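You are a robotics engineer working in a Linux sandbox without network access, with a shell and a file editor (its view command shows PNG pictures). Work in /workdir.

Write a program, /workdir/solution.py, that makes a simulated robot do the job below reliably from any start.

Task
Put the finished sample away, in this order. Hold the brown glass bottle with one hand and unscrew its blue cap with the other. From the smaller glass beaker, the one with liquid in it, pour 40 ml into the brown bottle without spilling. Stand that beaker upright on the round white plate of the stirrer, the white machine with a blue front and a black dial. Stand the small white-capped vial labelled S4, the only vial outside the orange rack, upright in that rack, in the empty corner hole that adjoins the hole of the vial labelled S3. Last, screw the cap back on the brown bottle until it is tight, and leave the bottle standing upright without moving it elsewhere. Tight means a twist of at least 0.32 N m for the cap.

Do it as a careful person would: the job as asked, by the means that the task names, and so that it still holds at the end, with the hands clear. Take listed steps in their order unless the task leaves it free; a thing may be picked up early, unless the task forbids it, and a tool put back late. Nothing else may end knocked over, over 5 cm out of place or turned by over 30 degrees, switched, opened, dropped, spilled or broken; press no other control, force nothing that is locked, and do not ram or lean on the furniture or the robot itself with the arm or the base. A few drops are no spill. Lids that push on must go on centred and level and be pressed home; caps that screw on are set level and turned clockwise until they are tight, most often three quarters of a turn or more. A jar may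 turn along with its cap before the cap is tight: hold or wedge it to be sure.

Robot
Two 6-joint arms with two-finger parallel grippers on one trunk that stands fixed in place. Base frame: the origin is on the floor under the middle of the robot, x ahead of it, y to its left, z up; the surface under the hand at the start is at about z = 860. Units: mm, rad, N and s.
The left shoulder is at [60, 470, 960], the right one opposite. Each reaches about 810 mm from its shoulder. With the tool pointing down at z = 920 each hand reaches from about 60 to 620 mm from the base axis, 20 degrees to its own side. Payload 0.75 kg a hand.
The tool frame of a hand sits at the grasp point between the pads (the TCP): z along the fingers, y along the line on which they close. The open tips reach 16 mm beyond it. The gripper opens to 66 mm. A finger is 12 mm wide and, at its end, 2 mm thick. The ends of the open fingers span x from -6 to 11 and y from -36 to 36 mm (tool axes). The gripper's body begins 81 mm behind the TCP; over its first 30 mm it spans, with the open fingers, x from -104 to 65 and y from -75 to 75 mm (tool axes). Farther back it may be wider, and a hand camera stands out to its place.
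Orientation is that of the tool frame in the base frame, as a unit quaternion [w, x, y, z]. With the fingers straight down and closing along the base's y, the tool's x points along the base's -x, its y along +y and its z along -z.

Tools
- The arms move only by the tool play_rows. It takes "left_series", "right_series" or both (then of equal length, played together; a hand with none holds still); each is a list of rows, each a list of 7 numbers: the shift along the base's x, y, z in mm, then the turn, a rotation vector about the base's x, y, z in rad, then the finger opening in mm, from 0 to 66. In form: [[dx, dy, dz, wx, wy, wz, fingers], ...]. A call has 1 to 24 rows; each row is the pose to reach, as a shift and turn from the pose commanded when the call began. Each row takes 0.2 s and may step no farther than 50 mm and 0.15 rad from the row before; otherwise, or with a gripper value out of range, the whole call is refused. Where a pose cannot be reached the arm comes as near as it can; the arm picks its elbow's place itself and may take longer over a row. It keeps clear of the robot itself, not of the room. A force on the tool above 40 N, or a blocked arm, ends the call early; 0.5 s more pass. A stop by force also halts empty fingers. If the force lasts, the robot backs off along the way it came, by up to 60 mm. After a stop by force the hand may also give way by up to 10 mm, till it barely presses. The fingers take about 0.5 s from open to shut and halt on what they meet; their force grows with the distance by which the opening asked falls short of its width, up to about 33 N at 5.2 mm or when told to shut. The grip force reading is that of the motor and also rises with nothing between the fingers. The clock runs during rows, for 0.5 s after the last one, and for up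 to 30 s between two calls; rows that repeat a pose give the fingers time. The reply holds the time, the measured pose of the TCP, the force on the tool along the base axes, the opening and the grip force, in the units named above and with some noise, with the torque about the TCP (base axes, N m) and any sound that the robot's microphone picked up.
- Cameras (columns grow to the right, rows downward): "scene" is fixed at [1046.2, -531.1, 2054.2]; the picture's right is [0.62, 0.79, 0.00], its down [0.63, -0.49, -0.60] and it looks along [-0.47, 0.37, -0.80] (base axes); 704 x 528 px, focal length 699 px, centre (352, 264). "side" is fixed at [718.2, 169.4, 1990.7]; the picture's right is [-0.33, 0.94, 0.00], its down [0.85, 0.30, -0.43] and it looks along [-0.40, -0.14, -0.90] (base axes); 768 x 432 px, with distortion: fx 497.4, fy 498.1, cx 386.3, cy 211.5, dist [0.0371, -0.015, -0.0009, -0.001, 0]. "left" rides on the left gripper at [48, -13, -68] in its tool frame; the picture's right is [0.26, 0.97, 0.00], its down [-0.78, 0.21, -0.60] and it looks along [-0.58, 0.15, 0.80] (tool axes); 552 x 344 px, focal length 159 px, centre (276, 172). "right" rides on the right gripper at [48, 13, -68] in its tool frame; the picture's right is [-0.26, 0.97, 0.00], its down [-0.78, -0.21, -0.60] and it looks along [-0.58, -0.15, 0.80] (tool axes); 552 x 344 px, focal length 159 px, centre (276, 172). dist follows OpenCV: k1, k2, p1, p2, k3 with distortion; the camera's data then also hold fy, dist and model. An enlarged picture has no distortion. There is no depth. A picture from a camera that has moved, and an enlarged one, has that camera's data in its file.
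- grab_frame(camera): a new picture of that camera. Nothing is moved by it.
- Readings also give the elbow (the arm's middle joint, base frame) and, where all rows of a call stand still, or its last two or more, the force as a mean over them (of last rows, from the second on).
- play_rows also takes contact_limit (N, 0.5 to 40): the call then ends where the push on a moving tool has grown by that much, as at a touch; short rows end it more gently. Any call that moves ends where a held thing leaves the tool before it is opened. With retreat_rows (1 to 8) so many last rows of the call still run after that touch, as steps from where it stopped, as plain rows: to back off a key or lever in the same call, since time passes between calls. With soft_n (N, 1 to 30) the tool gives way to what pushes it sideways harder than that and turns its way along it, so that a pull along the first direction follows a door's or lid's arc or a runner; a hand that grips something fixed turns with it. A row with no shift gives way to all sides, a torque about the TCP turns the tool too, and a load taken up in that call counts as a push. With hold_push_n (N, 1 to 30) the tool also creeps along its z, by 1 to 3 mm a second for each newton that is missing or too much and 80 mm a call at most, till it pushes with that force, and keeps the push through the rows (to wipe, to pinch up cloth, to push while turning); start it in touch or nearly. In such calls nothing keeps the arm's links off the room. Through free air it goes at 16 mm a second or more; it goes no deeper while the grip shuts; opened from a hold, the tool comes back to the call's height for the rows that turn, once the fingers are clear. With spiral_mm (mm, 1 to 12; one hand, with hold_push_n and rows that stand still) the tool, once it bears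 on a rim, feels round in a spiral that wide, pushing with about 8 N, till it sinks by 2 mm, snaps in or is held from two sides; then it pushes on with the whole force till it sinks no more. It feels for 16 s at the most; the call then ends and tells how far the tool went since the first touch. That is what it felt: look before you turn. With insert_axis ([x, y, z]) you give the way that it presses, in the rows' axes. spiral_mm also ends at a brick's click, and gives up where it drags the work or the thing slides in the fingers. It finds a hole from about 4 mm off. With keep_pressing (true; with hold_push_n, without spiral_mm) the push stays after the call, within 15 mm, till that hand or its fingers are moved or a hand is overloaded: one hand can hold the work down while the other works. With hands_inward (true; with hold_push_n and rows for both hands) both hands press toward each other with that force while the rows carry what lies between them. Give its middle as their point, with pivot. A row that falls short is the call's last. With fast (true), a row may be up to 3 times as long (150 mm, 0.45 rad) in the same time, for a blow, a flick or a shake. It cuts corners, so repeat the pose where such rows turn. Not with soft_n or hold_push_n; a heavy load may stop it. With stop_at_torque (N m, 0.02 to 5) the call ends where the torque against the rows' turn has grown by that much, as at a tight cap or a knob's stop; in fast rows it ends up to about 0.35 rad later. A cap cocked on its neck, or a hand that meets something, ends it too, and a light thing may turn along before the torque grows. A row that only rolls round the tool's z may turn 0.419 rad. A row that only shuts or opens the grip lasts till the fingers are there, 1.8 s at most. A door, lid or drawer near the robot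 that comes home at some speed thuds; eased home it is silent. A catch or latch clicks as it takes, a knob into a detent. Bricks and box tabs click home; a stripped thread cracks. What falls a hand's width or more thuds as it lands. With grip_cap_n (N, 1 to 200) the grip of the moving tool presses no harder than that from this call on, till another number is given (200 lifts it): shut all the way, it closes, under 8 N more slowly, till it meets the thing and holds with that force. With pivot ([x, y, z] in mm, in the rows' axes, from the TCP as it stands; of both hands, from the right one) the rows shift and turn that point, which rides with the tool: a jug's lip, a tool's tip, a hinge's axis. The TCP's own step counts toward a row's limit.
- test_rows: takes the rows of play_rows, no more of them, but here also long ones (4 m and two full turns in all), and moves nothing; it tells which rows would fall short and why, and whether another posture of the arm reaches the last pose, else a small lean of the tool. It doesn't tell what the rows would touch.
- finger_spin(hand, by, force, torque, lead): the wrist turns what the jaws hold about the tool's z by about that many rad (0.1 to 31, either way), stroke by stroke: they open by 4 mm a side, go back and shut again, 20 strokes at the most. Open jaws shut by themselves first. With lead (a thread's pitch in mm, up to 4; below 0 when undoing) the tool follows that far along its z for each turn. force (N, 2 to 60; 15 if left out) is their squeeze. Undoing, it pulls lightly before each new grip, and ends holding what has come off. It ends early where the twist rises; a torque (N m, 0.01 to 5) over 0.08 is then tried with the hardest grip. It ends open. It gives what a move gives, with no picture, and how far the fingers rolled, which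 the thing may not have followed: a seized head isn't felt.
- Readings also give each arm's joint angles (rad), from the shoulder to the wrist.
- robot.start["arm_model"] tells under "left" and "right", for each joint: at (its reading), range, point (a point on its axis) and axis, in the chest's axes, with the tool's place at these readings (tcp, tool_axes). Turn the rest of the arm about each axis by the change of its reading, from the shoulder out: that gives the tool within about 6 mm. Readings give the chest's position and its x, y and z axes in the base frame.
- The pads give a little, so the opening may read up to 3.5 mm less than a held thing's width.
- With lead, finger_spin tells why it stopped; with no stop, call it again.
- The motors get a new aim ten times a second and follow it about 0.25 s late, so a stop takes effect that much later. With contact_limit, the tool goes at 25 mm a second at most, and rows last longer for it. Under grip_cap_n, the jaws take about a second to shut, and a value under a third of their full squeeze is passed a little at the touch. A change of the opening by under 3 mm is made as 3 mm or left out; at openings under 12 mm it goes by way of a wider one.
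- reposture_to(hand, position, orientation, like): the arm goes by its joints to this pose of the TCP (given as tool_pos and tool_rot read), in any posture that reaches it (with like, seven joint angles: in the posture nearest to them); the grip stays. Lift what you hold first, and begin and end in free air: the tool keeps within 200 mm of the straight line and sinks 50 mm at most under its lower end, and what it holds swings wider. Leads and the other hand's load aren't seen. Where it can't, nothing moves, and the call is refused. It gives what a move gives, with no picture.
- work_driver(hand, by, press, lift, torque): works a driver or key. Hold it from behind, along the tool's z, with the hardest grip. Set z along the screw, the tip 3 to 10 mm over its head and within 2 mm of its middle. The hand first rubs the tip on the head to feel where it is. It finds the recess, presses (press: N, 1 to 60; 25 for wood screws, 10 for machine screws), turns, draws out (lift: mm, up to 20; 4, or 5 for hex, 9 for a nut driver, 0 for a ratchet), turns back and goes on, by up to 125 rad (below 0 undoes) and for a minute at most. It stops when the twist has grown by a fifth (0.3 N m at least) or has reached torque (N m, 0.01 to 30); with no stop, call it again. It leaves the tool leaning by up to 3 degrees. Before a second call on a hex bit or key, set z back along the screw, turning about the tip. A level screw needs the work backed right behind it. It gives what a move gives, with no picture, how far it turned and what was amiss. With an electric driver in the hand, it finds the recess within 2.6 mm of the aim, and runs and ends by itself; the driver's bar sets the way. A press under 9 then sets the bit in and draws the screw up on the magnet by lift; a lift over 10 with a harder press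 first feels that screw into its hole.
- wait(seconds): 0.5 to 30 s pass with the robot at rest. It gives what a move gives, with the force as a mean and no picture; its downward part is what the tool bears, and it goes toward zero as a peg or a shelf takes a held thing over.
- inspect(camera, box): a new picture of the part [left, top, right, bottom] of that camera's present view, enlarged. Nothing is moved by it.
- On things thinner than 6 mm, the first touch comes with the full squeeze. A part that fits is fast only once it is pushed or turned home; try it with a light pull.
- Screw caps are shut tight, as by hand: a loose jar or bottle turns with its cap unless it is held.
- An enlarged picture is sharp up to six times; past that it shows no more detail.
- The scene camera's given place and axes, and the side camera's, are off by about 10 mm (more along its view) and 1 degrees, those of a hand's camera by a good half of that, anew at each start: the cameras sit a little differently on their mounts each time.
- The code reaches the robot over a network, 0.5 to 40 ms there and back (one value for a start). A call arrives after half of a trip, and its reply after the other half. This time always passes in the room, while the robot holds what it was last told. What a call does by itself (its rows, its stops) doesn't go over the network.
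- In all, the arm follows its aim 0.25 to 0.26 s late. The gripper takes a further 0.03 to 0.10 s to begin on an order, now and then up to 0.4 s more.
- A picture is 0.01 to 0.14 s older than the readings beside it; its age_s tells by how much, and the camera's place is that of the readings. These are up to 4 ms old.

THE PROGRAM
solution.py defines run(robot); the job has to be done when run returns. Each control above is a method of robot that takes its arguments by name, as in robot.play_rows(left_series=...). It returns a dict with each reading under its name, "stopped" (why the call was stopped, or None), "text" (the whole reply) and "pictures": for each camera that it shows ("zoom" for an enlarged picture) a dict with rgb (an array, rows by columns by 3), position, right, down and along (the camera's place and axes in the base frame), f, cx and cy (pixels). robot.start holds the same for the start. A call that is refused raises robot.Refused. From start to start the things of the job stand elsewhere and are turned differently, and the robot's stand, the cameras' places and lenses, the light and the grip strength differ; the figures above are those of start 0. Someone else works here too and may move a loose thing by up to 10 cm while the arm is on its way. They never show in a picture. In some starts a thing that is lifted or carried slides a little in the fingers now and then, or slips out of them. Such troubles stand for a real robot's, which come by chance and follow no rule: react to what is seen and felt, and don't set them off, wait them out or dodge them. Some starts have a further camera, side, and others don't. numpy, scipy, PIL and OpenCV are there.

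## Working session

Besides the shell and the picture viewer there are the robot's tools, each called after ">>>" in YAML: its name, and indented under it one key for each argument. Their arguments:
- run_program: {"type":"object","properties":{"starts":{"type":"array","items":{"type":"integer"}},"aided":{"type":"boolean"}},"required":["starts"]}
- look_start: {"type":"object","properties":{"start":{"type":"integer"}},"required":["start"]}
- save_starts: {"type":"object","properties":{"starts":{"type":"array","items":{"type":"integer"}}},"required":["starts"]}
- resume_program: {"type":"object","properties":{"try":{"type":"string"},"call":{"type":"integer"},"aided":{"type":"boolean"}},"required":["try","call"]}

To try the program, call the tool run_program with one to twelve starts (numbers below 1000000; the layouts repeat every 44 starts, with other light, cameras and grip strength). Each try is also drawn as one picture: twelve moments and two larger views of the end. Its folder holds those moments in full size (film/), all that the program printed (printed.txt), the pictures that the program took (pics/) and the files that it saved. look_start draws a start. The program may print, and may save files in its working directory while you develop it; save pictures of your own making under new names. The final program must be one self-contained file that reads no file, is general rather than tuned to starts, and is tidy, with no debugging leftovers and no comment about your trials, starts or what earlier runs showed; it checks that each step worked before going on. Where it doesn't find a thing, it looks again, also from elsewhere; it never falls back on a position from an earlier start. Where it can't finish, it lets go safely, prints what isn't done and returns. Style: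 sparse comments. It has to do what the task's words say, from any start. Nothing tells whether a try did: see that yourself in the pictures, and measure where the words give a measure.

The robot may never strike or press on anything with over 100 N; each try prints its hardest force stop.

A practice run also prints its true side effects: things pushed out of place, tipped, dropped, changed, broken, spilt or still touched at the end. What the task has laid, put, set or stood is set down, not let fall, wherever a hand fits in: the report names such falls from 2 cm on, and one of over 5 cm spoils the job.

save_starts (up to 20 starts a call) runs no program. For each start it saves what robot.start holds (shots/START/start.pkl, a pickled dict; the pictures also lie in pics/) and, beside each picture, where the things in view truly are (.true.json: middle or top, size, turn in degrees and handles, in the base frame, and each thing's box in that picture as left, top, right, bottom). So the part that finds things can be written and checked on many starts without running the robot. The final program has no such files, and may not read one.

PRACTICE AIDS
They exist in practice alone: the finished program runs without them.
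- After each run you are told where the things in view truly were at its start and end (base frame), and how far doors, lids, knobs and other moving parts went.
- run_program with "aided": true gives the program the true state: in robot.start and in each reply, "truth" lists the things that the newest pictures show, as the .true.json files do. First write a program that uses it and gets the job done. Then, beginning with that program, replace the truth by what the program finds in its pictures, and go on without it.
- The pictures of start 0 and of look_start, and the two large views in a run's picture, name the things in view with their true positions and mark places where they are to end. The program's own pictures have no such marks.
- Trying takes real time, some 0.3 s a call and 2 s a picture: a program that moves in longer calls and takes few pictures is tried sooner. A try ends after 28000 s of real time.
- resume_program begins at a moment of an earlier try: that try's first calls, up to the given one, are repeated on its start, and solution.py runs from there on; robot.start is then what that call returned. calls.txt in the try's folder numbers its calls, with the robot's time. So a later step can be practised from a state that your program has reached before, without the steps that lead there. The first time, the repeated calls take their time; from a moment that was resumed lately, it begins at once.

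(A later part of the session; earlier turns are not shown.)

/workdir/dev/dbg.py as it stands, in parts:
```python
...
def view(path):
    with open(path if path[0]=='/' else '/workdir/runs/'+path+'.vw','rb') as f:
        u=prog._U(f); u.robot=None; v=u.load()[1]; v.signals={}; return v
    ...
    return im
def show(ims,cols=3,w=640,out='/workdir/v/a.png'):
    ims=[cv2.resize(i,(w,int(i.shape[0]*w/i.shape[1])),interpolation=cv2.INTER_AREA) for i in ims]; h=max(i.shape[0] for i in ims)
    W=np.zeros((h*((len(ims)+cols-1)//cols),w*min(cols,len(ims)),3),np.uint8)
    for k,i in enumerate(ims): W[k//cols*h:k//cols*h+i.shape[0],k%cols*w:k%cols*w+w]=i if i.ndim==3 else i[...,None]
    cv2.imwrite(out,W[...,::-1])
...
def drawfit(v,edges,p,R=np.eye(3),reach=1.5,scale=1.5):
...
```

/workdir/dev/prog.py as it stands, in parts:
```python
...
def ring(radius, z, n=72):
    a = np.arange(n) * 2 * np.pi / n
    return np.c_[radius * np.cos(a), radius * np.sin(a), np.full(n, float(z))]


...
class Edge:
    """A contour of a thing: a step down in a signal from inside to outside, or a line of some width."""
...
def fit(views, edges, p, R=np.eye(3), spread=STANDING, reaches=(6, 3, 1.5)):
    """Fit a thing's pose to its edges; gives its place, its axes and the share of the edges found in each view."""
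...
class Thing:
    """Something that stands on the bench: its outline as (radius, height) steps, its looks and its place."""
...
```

>>> run_program:
  starts: [0,12]
  aided: true

```text
start 0: the program ran to its end; ended at 469 s after 239 calls; force stops 0; side effects: vial/cap is still touched; picture: runs/023_start0/film.png
truly, at the start (base frame, mm): lab bottle middle [338.0, -192.0, 928.0], turned -178.0 degrees; small beaker middle [437.0, -277.0, 896.0], turned 143.0 degrees; stirrer plate top [700.0, -220.0, 930.0], turned -90.0 degrees; sample vial middle [400.0, 0.0, 888.0], turned -90.0 degrees; vial rack back third hole top [583.0, 34.0, 864.0], turned -87.0 degrees; cap middle [338.0, -192.0, 989.0], turned -178.0 degrees; fluorescence detector zero key middle [601.0, 540.0, 992.0], slid to -0.0 (shut 0.0, open 1.0); fluorescence detector ex key middle [600.0, 560.0, 999.0], slid to -0.0 (shut 0.0, open 1.0); fluorescence detector digit two key middle [599.0, 594.0, 999.0], slid to -0.0 (shut 0.0, open 1.0); fluorescence detector read key middle [601.0, 540.0, 961.0], slid to -0.0 (shut 0.0, open 1.0); fluorescence detector ok key middle [600.0, 568.0, 953.0], slid to -0.0 (shut 0.0, open 1.0); medium beaker middle [535.0, -210.0, 907.0], turned -70.0 degrees; sponge middle [525.0, -350.0, 873.0]; cell lid middle [694.0, 411.0, 1059.0], turned to -0.0 degrees (shut 0.0, open 120.0); measuring cylinder middle [540.0, -540.0, 985.0], turned -90.0 degrees; glass syringe middle [537.0, 274.0, 865.0], turned 86.0 degrees
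truly, at the end (base frame, mm): lab bottle middle [337.0, -191.0, 928.0], turned -175.0 degrees; small beaker middle [699.0, -219.0, 966.0], turned 130.0 degrees; stirrer plate top [700.0, -220.0, 930.0], turned -90.0 degrees; sample vial middle [399.0, -1.0, 928.0], turned -91.0 degrees; vial rack back third hole top [583.0, 34.0, 864.0], turned -87.0 degrees; vial cap middle [399.0, -1.0, 953.0], turned -91.0 degrees; vial cap middle [541.0, 32.0, 918.0], turned -84.0 degrees; sample vial middle [541.0, 32.0, 892.0], turned -84.0 degrees; vial cap middle [539.0, 74.0, 918.0], turned -92.0 degrees; sample vial middle [539.0, 74.0, 892.0], turned -92.0 degrees; vial cap middle [537.0, 116.0, 918.0], turned -100.0 degrees; sample vial middle [537.0, 116.0, 892.0], turned -100.0 degrees; vial rack middle [560.0, 75.0, 873.0], turned -87.0 degrees; vial cap middle [581.0, 76.0, 918.0], turned -76.0 degrees; stir bar middle [538.0, -111.0, 864.0], turned -70.0 degrees; sample vial middle [581.0, 76.0, 892.0], turned -76.0 degrees
truly, parts that move: fluorescence detector zero key slides from 0 (shut) to 1 (open) mm: -0 at the start, -0 to -0 on the way, -0 at the end; fluorescence detector ex key slides from 0 (shut) to 1 (open) mm: -0 at the start, -0 to -0 on the way, -0 at the end; fluorescence detector digit two key slides from 0 (shut) to 1 (open) mm: -0 at the start, -0 to -0 on the way, -0 at the end; fluorescence detector read key slides from 0 (shut) to 1 (open) mm: -0 at the start, -0 to -0 on the way, -0 at the end; fluorescence detector ok key slides from 0 (shut) to 1 (open) mm: -0 at the start, -0 to -0 on the way, -0 at the end; cell lid turns from 0 (shut) to 120 (open) degrees: -0 at the start, -0 to -0 on the way, -0 at the end; stirrer dial turns from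 0 (shut) to 180 (open) degrees: 0 at the start, 0 to 0 on the way, 0 at the end; mixer cup slides from 0 (shut) to 4 (open) mm: -0 at the start, -0 to -0 on the way, -0 at the end
 fit Beaker confirm<measure<g sh 0.77 [ 433.6 -272.    -0.6] moved [ 2.4 -0.4 -0.6] tilt0.0 err [-5.4  1.  -0.6]
[196 t392] Beaker.content 15.32
[196 t392] fit Beaker confirm<measure<g sh 0.69 [ 431.8 -273.4    1.7] moved [-1.7 -1.4  1.7] tilt0.0 err [-7.2 -0.4  1.7]
[196 t392] Beaker.content 14.11
[196 t392] Pouring.measure 15.00
saved s3 at call 196
[196 t392] ===== s_stand
[198 t396] fit Plate confirm<inspect<stand sh 0.77 [ 692.7 -220.     0.6] moved [1.2 0.5 0.6] tilt0.0 err [-7.3 -0.   0.6]
[200 t399] fit Beaker confirm<inspect<stand sh 0.73 [ 433.5 -272.2   -0.5] moved [ 1.7  1.2 -0.5] tilt0.0 err [-5.5  0.8 -0.5]
[202 t401] fit Beaker confirm<inspect<stand sh 0.67 [ 431.9 -273.1    1.5] moved [-1.6 -0.9  1.5] tilt0.0 err [-7.1 -0.1  1.5]
[207 t414] Hand.shut right small beaker 50.90 [ 432.7 -272.1   39.9]
[214 t428] Hand.sink 4.33 [-13.8  -5.6   3.1] T+0.02 [ 692.5 -218.7   71. ]
[220 t436] fit Beaker stand<s_stand<run sh 0.58 [ 693.2 -218.    71.1] moved [0.7 0.7 0.2] tilt0.0 err [-5.8  1.   1.1]
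saved s4 at call 221
[221 t439] ===== s_vial
[226 t449] fit Rack confirm<inspect<choose_hole sh 0.35 [556.1  74.5   1.3] moved [1.1 1.  1.3] tilt0.0 
[227 t449] Racking.choose_hole (21, -42) [579.4  33.7 865.3]
[230 t457] fit Rack confirm<inspect<stow sh 0.47 [556.5  73.9   2.7] moved [ 0.4 -0.5  2.7] tilt0.0 
[234 t462] fit Vial confirm<inspect<stow sh 0.86 [396.6  -1.2  -0.4] moved [ 3.6  0.3 -0.4] tilt0.0 err [-184.4  -77.2   -4.4]
[237 t467] Hand.shut left vial S4 28.10 [392.3   2.8  58.2]
[238 t467] fit Vial confirm<stow<s_vial sh 0.86 [396.6  -2.1   0.2] moved [ 0.1 -0.9  0.2] tilt0.0 err [-184.4  -78.1   -3.8]
Traceback (most recent call last):
  File "solution.py", line 1731, in run
    try: step()
         ~~~~^^
  File "solution.py", line 1726, in s_vial
    def s_vial(): caps.release(); job.rise(job.left); racking.stow(); job.rest(job.left)
                                                      ~~~~~~~~~~~~^^
  File "solution.py", line 1596, in stow
    _, heading, _ = self.plan_insert()
                    ~~~~~~~~~~~~~~~~^^
  File "solution.py", line 1570, in plan_insert
    return hand.best(options, width=30)
           ~~~~~~~~~^^^^^^^^^^^^^^^^^^^
  File "solution.py", line 982, in best
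    return self.cheapest(options, skip, width)[1:]
           ~~~~~~~~~~~~~^^^^^^^^^^^^^^^^^^^^^^
  File "solution.py", line 978, in cheapest
    raise Failed(f'the {self.side} hand has no room or reach')
<run_path>.Failed: the left hand has no room or reach

start 12: the program ran to its end; ended at 434 s after 229 calls; force stops 0; side effects: reagent is still touched; picture: runs/023_start12/film.png
truly, at the start (base frame, mm): lab bottle middle [349.0, -109.0, 928.0], turned 161.0 degrees; small beaker middle [377.0, -206.0, 896.0], turned 101.0 degrees; stirrer plate top [700.0, -120.0, 930.0], turned -90.0 degrees; sample vial middle [400.0, 100.0, 888.0], turned -90.0 degrees; vial rack back third hole top [583.0, 134.0, 864.0], turned -87.0 degrees; measuring cylinder middle [540.0, -440.0, 985.0], turned -90.0 degrees; jar lid middle [535.0, -620.0, 929.0], turned -100.0 degrees; weighing dish middle [538.0, -535.0, 871.0], turned -90.0 degrees; fluorescence detector zero key middle [601.0, 641.0, 992.0], slid to -0.0 (shut 0.0, open 1.0); salt jar middle [535.0, -620.0, 896.0], turned -100.0 degrees; glass syringe middle [537.0, 374.0, 865.0], turned 86.0 degrees; cap middle [349.0, -109.0, 989.0], turned 161.0 degrees; fluorescence detector read key middle [601.0, 641.0, 961.0], slid to -0.0 (shut 0.0, open 1.0); cell lid middle [694.0, 511.0, 1059.0], turned to -0.0 degrees (shut 0.0, open 120.0); bottle cap middle [560.0, -735.0, 983.0], turned -80.0 degrees; mixer cup middle [630.0, -330.0, 951.0], slid to -0.0 (shut 0.0, open 4.0)
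truly, at the end (base frame, mm): lab bottle middle [348.0, -108.0, 928.0], turned 161.0 degrees; small beaker middle [380.0, -201.0, 896.0], turned 101.0 degrees; stirrer plate top [700.0, -120.0, 930.0], turned -90.0 degrees; sample vial middle [400.0, 100.0, 888.0], turned -90.0 degrees; vial rack back third hole top [583.0, 134.0, 864.0], turned -87.0 degrees; stirrer dial middle [586.0, -159.0, 894.0], turned to 0.0 degrees (shut 0.0, open 180.0); bottle cap middle [650.0, 5.0, 1023.0], turned -90.0 degrees; medium beaker middle [535.0, -110.0, 907.0], turned -70.0 degrees; mixer cup middle [630.0, -330.0, 951.0], slid to -0.0 (shut 0.0, open 4.0); magnetic stirrer middle [690.0, -120.0, 895.0], turned -88.0 degrees; vial cap middle [400.0, 100.0, 914.0], turned -90.0 degrees; sponge middle [525.0, -250.0, 873.0]; pure water bottle middle [650.0, 5.0, 946.0], turned -90.0 degrees; vortex mixer middle [630.0, -330.0, 899.0], turned -95.0 degrees; stir bar middle [538.0, -11.0, 864.0], turned -70.0 degrees; cap middle [381.0, -376.0, 873.0], turned -64.0 degrees
truly, parts that move: fluorescence detector zero key slides from 0 (shut) to 1 (open) mm: -0 at the start, -0 to -0 on the way, -0 at the end; fluorescence detector read key slides from 0 (shut) to 1 (open) mm: -0 at the start, -0 to -0 on the way, -0 at the end; cell lid turns from 0 (shut) to 120 (open) degrees: -0 at the start, -0 to -0 on the way, -0 at the end; mixer cup slides from 0 (shut) to 4 (open) mm: -0 at the start, -0 to -0 on the way, -0 at the end; stirrer dial turns from 0 (shut) to 180 (open) degrees: 0 at the start, 0 to 0 on the way, 0 at the end; spare eject button slides from 0 (shut) to 2 (open) mm: -0 at the start, -0 to -0 on the way, -0 at the end; syringe plunger slides from 0 (shut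) to 60 (open) mm: -0 at the start, -0 to -0 on the way, -0 at the end; spare disc tray slides from 0 (shut) to 140 (open) mm: 0 at the start, 0 to 0 on the way, 0 at the end
6] tilt0.0 err [-1.9  6.4  1.6]
[192 t370] fit Beaker confirm<measure<g sh 0.85 [ 374.7 -194.5    0.1] moved [-2.4  2.2  0.1] tilt0.0 err [-4.3  8.5  0.1]
[192 t370] Beaker.content 20.18
[192 t370] fit Beaker confirm<measure<g sh 0.59 [ 377.8 -194.8   -0.9] moved [ 3.  -0.3 -0.9] tilt0.0 err [-1.2  8.2 -0.9]
[192 t370] Beaker.content 20.78
[192 t370] fit Beaker confirm<measure<g sh 0.52 [ 377.1 -196.6    1.6] moved [-0.6 -1.8  1.6] tilt0.0 err [-1.9  6.4  1.6]
[192 t370] Beaker.content 19.61
[192 t370] Pouring.measure 20.18
[192 t370] Pouring.plan_pour 0.71 -0.50 0.71 spout 4.89
[197 t380] Hand.shut right small beaker 51.00 [ 378.4 -197.8   38.2]
[204 t403] Pouring.tip 70.69 77.27 77.40
[209 t414] Hand.sink 3.96 [-4.3 -6.4  9.5] T+0.07 [ 378.2 -195.6    1.6]
[217 t425] fit Beaker confirm<inspect<measure sh 0.59 [ 378.7 -192.8   -1.2] moved [ 0.5  2.9 -1.2] tilt0.0 err [-1.3  8.2 -1.2]
[219 t427] fit Beaker confirm<inspect<measure sh 0.53 [ 378.1 -194.3    1.8] moved [-0.6 -1.5  1.8] tilt0.0 err [-1.9  6.7  1.8]
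[220 t427] fit Beaker confirm<measure<g sh 0.85 [ 375.8 -192.4    0.2] moved [-2.3  1.9  0.2] tilt0.0 err [-4.2  8.6  0.2]
[220 t427] Beaker.content 17.14
[220 t427] fit Beaker confirm<measure<g sh 0.59 [ 378.7 -192.7   -1.2] moved [ 2.9 -0.3 -1.2] tilt0.0 err [-1.3  8.3 -1.2]
[220 t427] Beaker.content 17.93
[220 t427] fit Beaker confirm<measure<g sh 0.53 [ 378.1 -194.3    1.8] moved [-0.6 -1.5  1.8] tilt0.0 err [-1.9  6.7  1.8]
[220 t427] Beaker.content 16.71
[220 t427] Pouring.measure 17.14
saved s3 at call 220
[220 t427] ===== s_stand
[222 t431] fit Plate confirm<inspect<stand sh 0.38 [ 691.6 -113.4    2.8] moved [-2.9 -2.4  2.8] tilt0.0 err [-8.4  6.6  2.8]
[225 t432] fit Plate confirm<inspect<stand sh 0.38 [ 691.5 -113.7    2.9] moved [-5.5 -2.2  2.9] tilt0.0 err [-8.5  6.3  2.9]
[228 t434] fit Plate confirm<inspect<stand sh 0.37 [ 691.9 -113.6    2.9] moved [-4.6 -3.1  2.9] tilt0.0 err [-8.1  6.4  2.9]
Traceback (most recent call last):
  File "solution.py", line 1731, in run
    try: step()
         ~~~~^^
  File "solution.py", line 1725, in s_stand
    def s_stand(): pouring.stand(); job.rest(job.right)
                   ~~~~~~~~~~~~~^^
  File "solution.py", line 1515, in stand
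    self.job.inspect(hand, plate, self.plan_plate)
    ~~~~~~~~~~~~~~~~^^^^^^^^^^^^^^^^^^^^^^^^^^^^^^
  File "solution.py", line 1160, in inspect
    raise Failed(f'the {thing.name} does not show clearly')
<run_path>.Failed: the stirrer's plate does not show clearly
```

```bash
cd /workdir; sed -n 1,95p runs/023_start0/printed.txt | cut -c1-190
```

```text
[0 t0] ===== s_survey
[31 t48] Bench.calibrate 11
[54 t98] Bench.calibrate 9
[54 t98] brown bottle [ 333.  -193.5  860. ] blue cap None small beaker [ 430.5 -276.   860. ] vial S4 [393.   -1.5 860. ] orange rack [555.   73.5 860. ] stirrer's plate [ 691.5 -220.5  860
saved s1 at call 54
[54 t98] ===== s_open
[57 t134] fit Bottle confirm<inspect<hold sh 0.78 [ 334.2 -194.4   -1.5] moved [ 1.2 -0.9 -1.5] tilt0.0 err [-3.8 -2.4 -1.5]
[61 t140] fit Bottle confirm<inspect<hold sh 0.54 [ 335.7 -195.1    0.5] moved [ 1.5 -0.7  0.5] tilt0.0 err [-2.3 -3.1  0.5]
[66 t147] Hand.shut left brown bottle 56.60 [ 334.5 -191.7  105.7]
[67 t148] CapWork.plan_strokes 1.57 -0.57 2.13
[69 t151] fit Bottle confirm<inspect<unscrew sh 0.63 [ 333.5 -192.3    0.2] moved [-2.2  2.8  0.2] tilt0.0 err [-5.5 -0.3  0.2]
[70 t151] fit Cap seen_cap<unscrew<s_open sh 0.61 [ 334.7 -192.3  116.4] moved [-1.1  2.8 -0.1] tilt0.9 err [-4.2 -1.4  0.4]
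[73 t157] CapWork.stroke -1.35 -0.57 [-1.2 -1.3  3.3] T+0.04 [ 334.  -192.5  138.3] None
[78 t162] Hand.shut right blue cap 45.60 [ 333.3 -192.   142.3]
[79 t167] CapWork.stroke 2.69 2.12 [-4.2 -2.8 -1.4] T-0.06 [ 333.9 -191.5  143.8] None
[80 t167] fit Cap seen_cap<unscrew<s_open sh 0.42 [ 334.6 -192.5  116.9] moved [-1.1  2.6 -1.6] tilt1.0 err [-3.3 -1.7 -0.1]
[83 t173] CapWork.stroke -2.69 -0.56 [-0.6 -1.3 -0.4] T+0.00 [ 334.  -190.6  143.8] None
[87 t177] Hand.shut right blue cap 44.50 [ 333.4 -192.   142.2]
[88 t182] CapWork.stroke 2.70 2.12 [6.  6.6 8.3] T-0.11 [ 332.5 -191.   144.1] None
[89 t182] fit Cap seen_cap<unscrew<s_open sh 0.50 [ 334.3 -192.   117.6] moved [-1.4  3.1 -0.9] tilt0.7 err [-2.6 -1.2 -1.4]
[92 t189] CapWork.stroke -2.70 -0.55 [-4.2 -4.6 -4.7] T+0.04 [ 331.6 -191.   143.8] None
[95 t192] Hand.shut right blue cap 44.50 [ 333.2 -191.7  140.2]
[96 t197] CapWork.stroke 2.71 2.12 [-0.6  2.   3.9] T-0.08 [ 332.3 -191.2  141.9] None
[97 t197] fit Cap seen_cap<unscrew<s_open sh 0.54 [ 333.9 -191.9  118.9] moved [-1.8  3.2  0.4] tilt0.5 err [-3.1 -1.  -2.1]
[100 t203] CapWork.stroke -2.70 -0.56 [3.9 2.6 1.9] T+0.01 [ 334.9 -192.9  141.2] None
[102 t205] Hand.shut right blue cap 45.20 [ 333.9 -192.4  141. ]
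[103 t210] CapWork.stroke 2.70 2.13 [ 8.  11.6 10.6] T-0.07 [ 332.1 -190.1  141.4] None
[104 t210] fit Cap seen_cap<unscrew<s_open sh 0.52 [ 334.2 -191.9  119.4] moved [-1.5  3.2  0.9] tilt1.8 err [-3.8 -1.3 -1.6]
[107 t215] CapWork.stroke -1.35 0.79 [8.6 7.3 5.6] T-0.02 [ 332.9 -191.8  139.8] None
[112 t220] Hand.shut right blue cap 45.20 [ 332.5 -191.8  142.7]
[113 t221] Hand.sink 0.03 [-5.3 -5.  -9. ] T-0.01 [ 333.  -192.2  130.3]
[114 t221] fit Cap seen_cap<unscrew<s_open sh 0.47 [ 334.5 -192.7  129.7] moved [-1.2  2.4 -0.9] tilt0.6 err [-3.4 -1.8 -1.3]
[116 t223] fit Cap seen_cap<unscrew<s_open sh 0.29 [ 336.6 -193.2  143.3] moved [ 0.9  1.9 -9.3] tilt1.4 err [ -3.6  -1.  -12.8]
[120 t234] Hand.sink 3.31 [-2.6 -1.6 26.9] T-0.09 [ 323.6 -460.6   -0.7]
saved s2 at call 123
[123 t238] ===== pour
[126 t244] fit Beaker confirm<inspect<measure sh 0.68 [ 431.6 -276.3   -0.6] moved [ 1.1 -0.3 -0.6] tilt0.0 err [-5.4  0.7 -0.6]
[128 t246] fit Beaker confirm<inspect<measure sh 0.70 [ 429.7 -277.4    1.4] moved [-1.8 -1.1  1.4] tilt0.0 err [-7.3 -0.4  1.4]
[129 t246] fit Beaker confirm<measure<g sh 0.65 [ 429.4 -275.7   -1. ] moved [-0.4  1.7 -1. ] tilt0.0 err [-7.6  1.3 -1. ]
[129 t246] Beaker.content 56.08
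[129 t246] fit Beaker confirm<measure<g sh 0.68 [ 431.6 -276.3   -0.6] moved [ 2.2 -0.6 -0.6] tilt0.0 err [-5.4  0.7 -0.6]
[129 t246] Beaker.content 56.59
[129 t246] fit Beaker confirm<measure<g sh 0.70 [ 429.7 -277.4    1.4] moved [-1.8 -1.1  1.4] tilt0.0 err [-7.3 -0.4  1.4]
[129 t246] Beaker.content 54.36
[129 t246] Pouring.measure 56.08
[129 t246] Pouring.plan_pour 0.63 -0.25 0.99 spout 5.67
[135 t261] Hand.shut right small beaker 50.90 [ 431.2 -278.    39.3]
[145 t293] Pouring.tip 53.90 74.33 74.50
[150 t304] Hand.sink 3.78 [-5.   0.5  9.5] T-0.18 [ 431.4 -276.7    1.2]
[159 t319] fit Beaker confirm<inspect<measure sh 0.66 [ 432.5 -274.9   -0.6] moved [ 1.1  1.8 -0.6] tilt0.0 err [-5.5  1.1 -0.6]
[161 t321] fit Beaker confirm<inspect<measure sh 0.70 [ 430.8 -275.8    1.3] moved [-1.7 -1.   1.3] tilt0.0 err [-7.2  0.2  1.3]
[162 t321] fit Beaker confirm<measure<g sh 0.66 [ 429.8 -274.2   -1.7] moved [-1.   1.6 -1.7] tilt0.0 err [-8.2  1.8 -1.7]
[162 t321] Beaker.content 22.63
[162 t321] fit Beaker confirm<measure<g sh 0.66 [ 432.5 -274.9   -0.6] moved [ 2.7 -0.7 -0.6] tilt0.0 err [-5.5  1.1 -0.6]
[162 t321] Beaker.content 23.32
[162 t321] fit Beaker confirm<measure<g sh 0.70 [ 430.8 -275.8    1.3] moved [-1.7 -1.   1.3] tilt0.0 err [-7.2  0.2  1.3]
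[162 t321] Beaker.content 21.65
[162 t321] Pouring.measure 22.63
[162 t321] Pouring.plan_pour 0.63 -0.25 0.99 spout 5.67
[169 t336] Hand.shut right small beaker 50.90 [ 431.3 -275.6   40.1]
[178 t363] Pouring.tip 68.77 78.11 78.19
[182 t372] Hand.sink 3.46 [-9.1 -3.3 10.3] T-0.11 [ 431.1 -274.2    0.8]
[193 t390] fit Beaker confirm<inspect<measure sh 0.77 [ 433.6 -272.    -0.6] moved [ 2.5  2.2 -0.6] tilt0.0 err [-5.4  1.  -0.6]
[195 t392] fit Beaker confirm<inspect<measure sh 0.69 [ 431.8 -273.4    1.7] moved [-1.7 -1.4  1.7] tilt0.0 err [-7.2 -0.4  1.7]
[196 t392] fit Beaker confirm<measure<g sh 0.65 [ 431.2 -271.6   -1.6] moved [-0.7  1.8 -1.6] tilt0.0 err [-7.8  1.4 -1.6]
[196 t392] Beaker.content 15.00
[196 t392] fit Beaker confirm<measure<g sh 0.77 [ 433.6 -272.    -0.6] moved [ 2.4 -0.4 -0.6] tilt0.0 err [-5.4  1.  -0.6]
[196 t392] Beaker.content 15.32
[196 t392] fit Beaker confirm<measure<g sh 0.69 [ 431.8 -273.4    1.7] moved [-1.7 -1.4  1.7] tilt0.0 err [-7.2 -0.4  1.7]
[196 t392] Beaker.content 14.11
[196 t392] Pouring.measure 15.00
saved s3 at call 196
[196 t392] ===== s_stand
[198 t396] fit Plate confirm<inspect<stand sh 0.77 [ 692.7 -220.     0.6] moved [1.2 0.5 0.6] tilt0.0 err [-7.3 -0.   0.6]
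[200 t399] fit Beaker confirm<inspect<stand sh 0.73 [ 433.5 -272.2   -0.5] moved [ 1.7  1.2 -0.5] tilt0.0 err [-5.5  0.8 -0.5]
[202 t401] fit Beaker confirm<inspect<stand sh 0.67 [ 431.9 -273.1    1.5] moved [-1.6 -0.9  1.5] tilt0.0 err [-7.1 -0.1  1.5]
[207 t414] Hand.shut right small beaker 50.90 [ 432.7 -272.1   39.9]
[214 t428] Hand.sink 4.33 [-13.8  -5.6   3.1] T+0.02 [ 692.5 -218.7   71. ]
[220 t436] fit Beaker stand<s_stand<run sh 0.58 [ 693.2 -218.    71.1] moved [0.7 0.7 0.2] tilt0.0 err [-5.8  1.   1.1]
saved s4 at call 221
[221 t439] ===== s_vial
[226 t449] fit Rack confirm<inspect<choose_hole sh 0.35 [556.1  74.5   1.3] moved [1.1 1.  1.3] tilt0.0 
[227 t449] Racking.choose_hole (21, -42) [579.4  33.7 865.3]
[230 t457] fit Rack confirm<inspect<stow sh 0.47 [556.5  73.9   2.7] moved [ 0.4 -0.5  2.7] tilt0.0 
[234 t462] fit Vial confirm<inspect<stow sh 0.86 [396.6  -1.2  -0.4] moved [ 3.6  0.3 -0.4] tilt0.0 err [-184.4  -77.2   -4.4]
[237 t467] Hand.shut left vial S4 28.10 [392.3   2.8  58.2]
[238 t467] fit Vial confirm<stow<s_vial sh 0.86 [396.6  -2.1   0.2] moved [ 0.1 -0.9  0.2] tilt0.0 err [-184.4  -78.1   -3.8]
Traceback (most recent call last):
  File "solution.py", line 1731, in run
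    try: step()
         ~~~~^^
  File "solution.py", line 1726, in s_vial
    def s_vial(): caps.release(); job.rise(job.left); racking.stow(); job.rest(job.left)
                                                      ~~~~~~~~~~~~^^
  File "solution.py", line 1596, in stow
```

View /workdir/runs/023_start0/film.png

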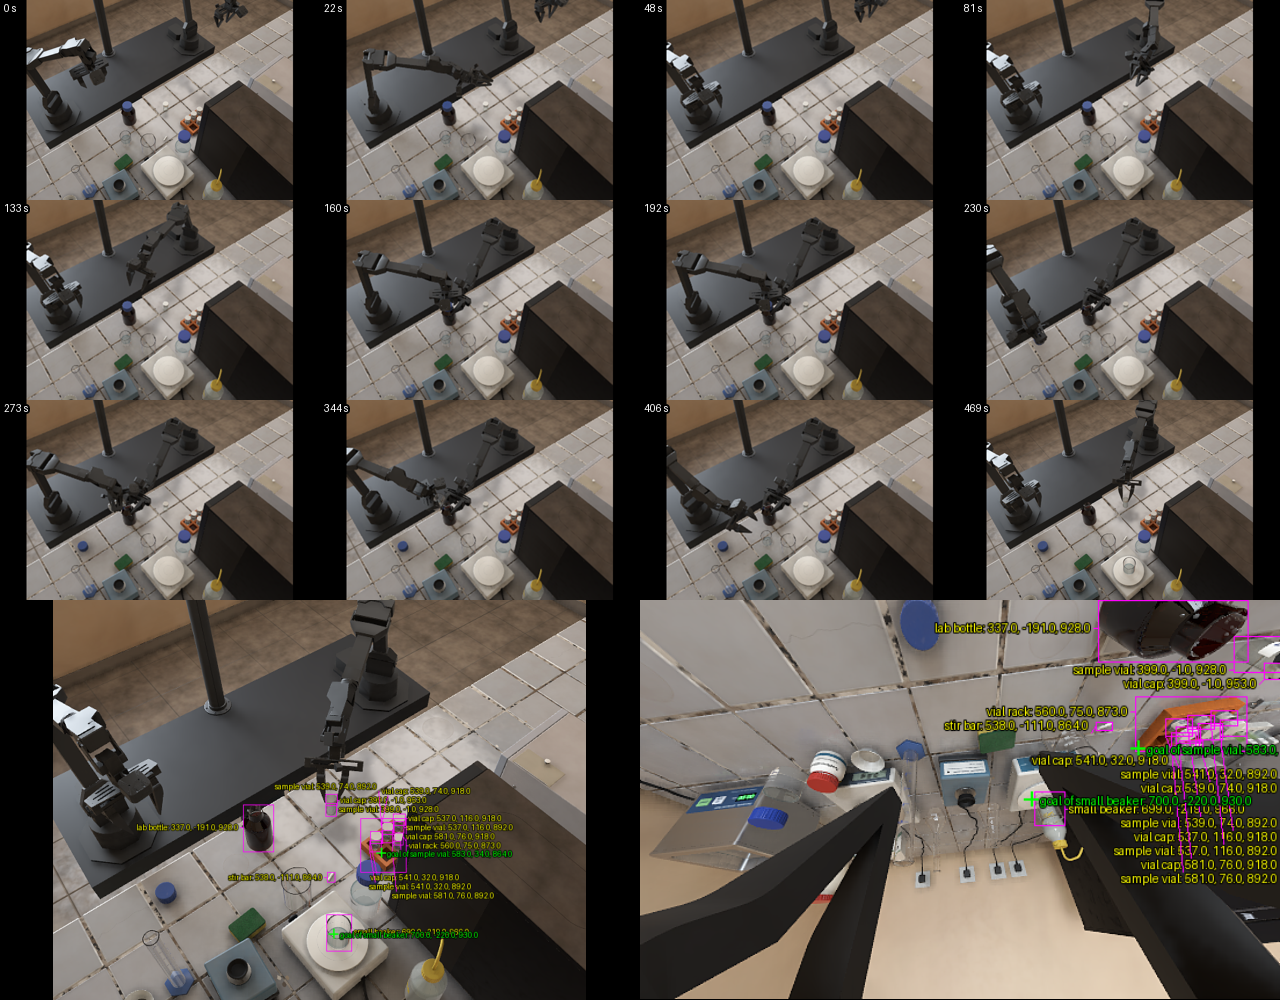

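```bash
cd /workdir/runs; ls 023_start12/*.jpg | head -50 | tr '\n' ' '; cat > /workdir/tools/m.py <<'EOF'
import sys,glob,cv2,numpy as np
cols=int(sys.argv[1]); w=int(sys.argv[2]); fs=[f for a in sys.argv[3:] for f in sorted(glob.glob(a if a[0]=='/' else '/workdir/runs/'+a))]
ims=[cv2.imread(f) for f in fs]; ims=[cv2.resize(i,(w,int(i.shape[0]*w/i.shape[1])),interpolation=cv2.INTER_AREA) for i in ims]; h=max(i.shape[0] for i in ims)
W=np.zeros((h*((len(ims)+cols-1)//cols),w*min(cols,len(ims)),3),np.uint8)
for k,(i,f) in enumerate(zip(ims,fs)):
    cv2.putText(i,'/'.join(f.split('/')[-2:])[4:-4],(3,12),0,.42,(0,255,255),1); W[k//cols*h:k//cols*h+i.shape[0],k%cols*w:k%cols*w+w]=i
cv2.imwrite('/workdir/v/a.png',W)
EOF
python3 /workdir/tools/m.py 3 500 '023_start12/f222*.jpg' '023_start0/f198*.jpg' '023_start0/f220*.jpg' '023_start0/f061*.jpg' '023_start0/f069*.jpg' '023_start0/f070*.jpg' '023_start0/f104*.jpg' '023_start0/f114*.jpg' '023_start0/f116*.jpg' '023_start0/f226*.jpg' '023_start0/f230*.jpg' '023_start0/f238*.jpg'; grep -E "tip|Pouring.measure|Cap seen|Bottle conf" 023_start12/printed.txt | cut -c1-170
```

```text
023_start12/f058_1_Bottle.jpg 023_start12/f062_2_Bottle.jpg 023_start12/f070_3_Bottle.jpg 023_start12/f071_4_Cap.jpg 023_start12/f081_5_Cap.jpg 023_start12/f089_6_Cap.jpg 023_start12/f098_7_Cap.jpg 023_start12/f106_8_Cap.jpg 023_start12/f116_9_Cap.jpg 023_start12/f118_10_Cap.jpg 023_start12/f129_11_Beaker.jpg 023_start12/f131_12_Beaker.jpg 023_start12/f132_13_Beaker.jpg 023_start12/f132_14_Beaker.jpg 023_start12/f132_15_Beaker.jpg 023_start12/f159_16_Beaker.jpg 023_start12/f161_17_Beaker.jpg 023_start12/f162_18_Beaker.jpg 023_start12/f162_19_Beaker.jpg 023_start12/f162_20_Beaker.jpg 023_start12/f189_21_Beaker.jpg 023_start12/f191_22_Beaker.jpg 023_start12/f192_23_Beaker.jpg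 023_start12/f192_24_Beaker.jpg 023_start12/f192_25_Beaker.jpg 023_start12/f217_26_Beaker.jpg 023_start12/f219_27_Beaker.jpg 023_start12/f220_28_Beaker.jpg 023_start12/f220_29_Beaker.jpg 023_start12/f220_30_Beaker.jpg 023_start12/f222_31_Plate.jpg 023_start12/f225_32_Plate.jpg 023_start12/f228_33_Plate.jpg [58 t132] fit Bottle confirm<inspect<hold sh 0.73 [ 348.3 -103.2   -0.9] moved [ 1.8  0.3 -0.9] tilt0.0 err [-0.7  5.8 -0.9]
[62 t138] fit Bottle confirm<inspect<hold sh 0.62 [ 349.7 -104.3    0.5] moved [ 1.4 -1.1  0.5] tilt0.0 err [0.7 4.7 0.5]
[70 t150] fit Bottle confirm<inspect<unscrew sh 0.53 [ 346.1 -101.9   -0.7] moved [-3.6  2.3 -0.7] tilt0.0 err [-2.9  7.1 -0.7]
[71 t150] fit Cap seen_cap<unscrew<s_open sh 0.51 [ 349.2 -102.6  116.9] moved [-0.5  1.7  0.4] tilt1.1 err [0.3 5.2 0.9]
[81 t166] fit Cap seen_cap<unscrew<s_open sh 0.54 [ 348.8 -102.5  118.3] moved [-0.9  1.7 -0.1] tilt0.6 err [-0.1  5.4  0.3]
[89 t180] fit Cap seen_cap<unscrew<s_open sh 0.61 [ 348.9 -103.3  119.7] moved [-0.8  0.9  1.3] tilt1.0 err [0.1 4.7 0.7]
[98 t196] fit Cap seen_cap<unscrew<s_open sh 0.61 [ 348.5 -102.1  120.3] moved [-1.2  2.1  1.9] tilt1.5 err [ 0.6  5.6 -0.7]
[106 t210] fit Cap seen_cap<unscrew<s_open sh 0.64 [ 348.3 -102.1  120. ] moved [-1.4  2.2  1.5] tilt1.3 err [ 0.4  5.7 -1. ]
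[116 t222] fit Cap seen_cap<unscrew<s_open sh 0.48 [ 348.5 -103.4  128. ] moved [-1.2  0.8 -2.4] tilt1.0 err [0.7 5.7 0. ]
[118 t224] fit Cap seen_cap<unscrew<s_open sh 0.38 [ 349.1 -103.3  146.5] moved [-0.6  1.  -6. ] tilt1.2 err [ 1.2  6.  -3.5]
[132 t248] Pouring.measure 58.64
[147 t289] Pouring.tip 52.87 73.02 72.72
[162 t311] Pouring.measure 25.17
[176 t347] Pouring.tip 66.99 76.18 76.42
[192 t370] Pouring.measure 20.18
[204 t403] Pouring.tip 70.69 77.27 77.40
[220 t427] Pouring.measure 17.14
```

View /workdir/v/a.png

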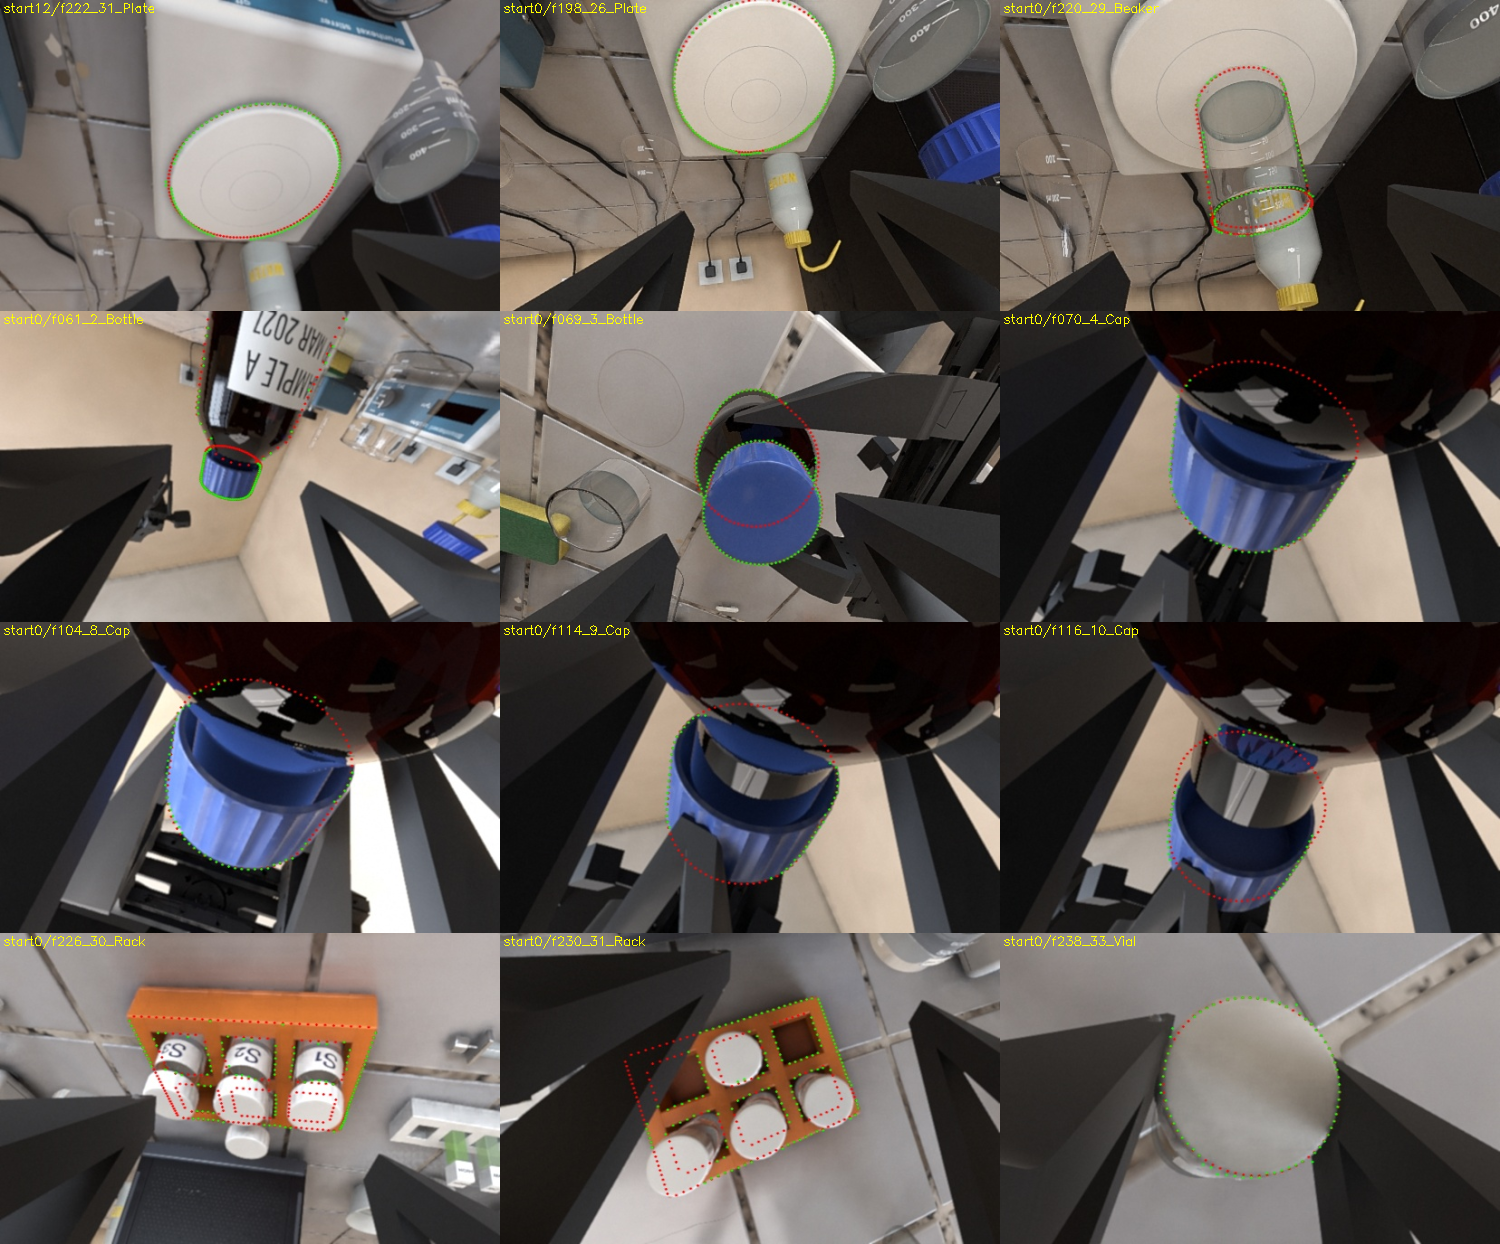

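```bash
cd /workdir/dev; cat > t2.py <<'EOF'
from dbg import *
vs=[view('023_start12/f222_31_Plate'),view('023_start0/f198_26_Plate')]
ims=[]
for r,lo in ((67,64),(67,62),(67.5,62),(67.5,60),(68,62),(67,60)):
    E=[Edge([ring(r,70,120),ring(r,lo,120)],brightness,3,either=True,hull=True)]
    for v in vs:
        p,R,sh=fit([v],E,v.fit[0],reaches=(8,4,2,1.3),spread=Thing.spread); print(r,lo,p,sh.round(2)*100)
        if (r,lo)==(67.5,62): ims.append(drawfit(v,E,p))
show(ims,2,750)
EOF
python3 t2.py
```

```text
67 64 [ 695.7 -110.9  862. ] [86.]
67 64 [ 693.3 -219.9  860.4] [94.]
67 62 [ 697.3 -110.   861.3] [82.]
67 62 [ 694.1 -219.6  860. ] [86.]
67.5 62 [ 698.5 -109.4  860.2] [84.]
67.5 62 [ 695.1 -219.3  858.9] [86.]
67.5 60 [ 699.7 -108.8  860.4] [63.]
67.5 60 [ 695.8 -219.1  858.5] [70.]
68 62 [ 699.7 -108.8  859. ] [84.]
68 62 [ 696.1 -219.   857.7] [88.]
67 60 [ 698.8 -109.3  861. ] [61.]
67 60 [ 694.9 -219.4  859.6] [70.]
```

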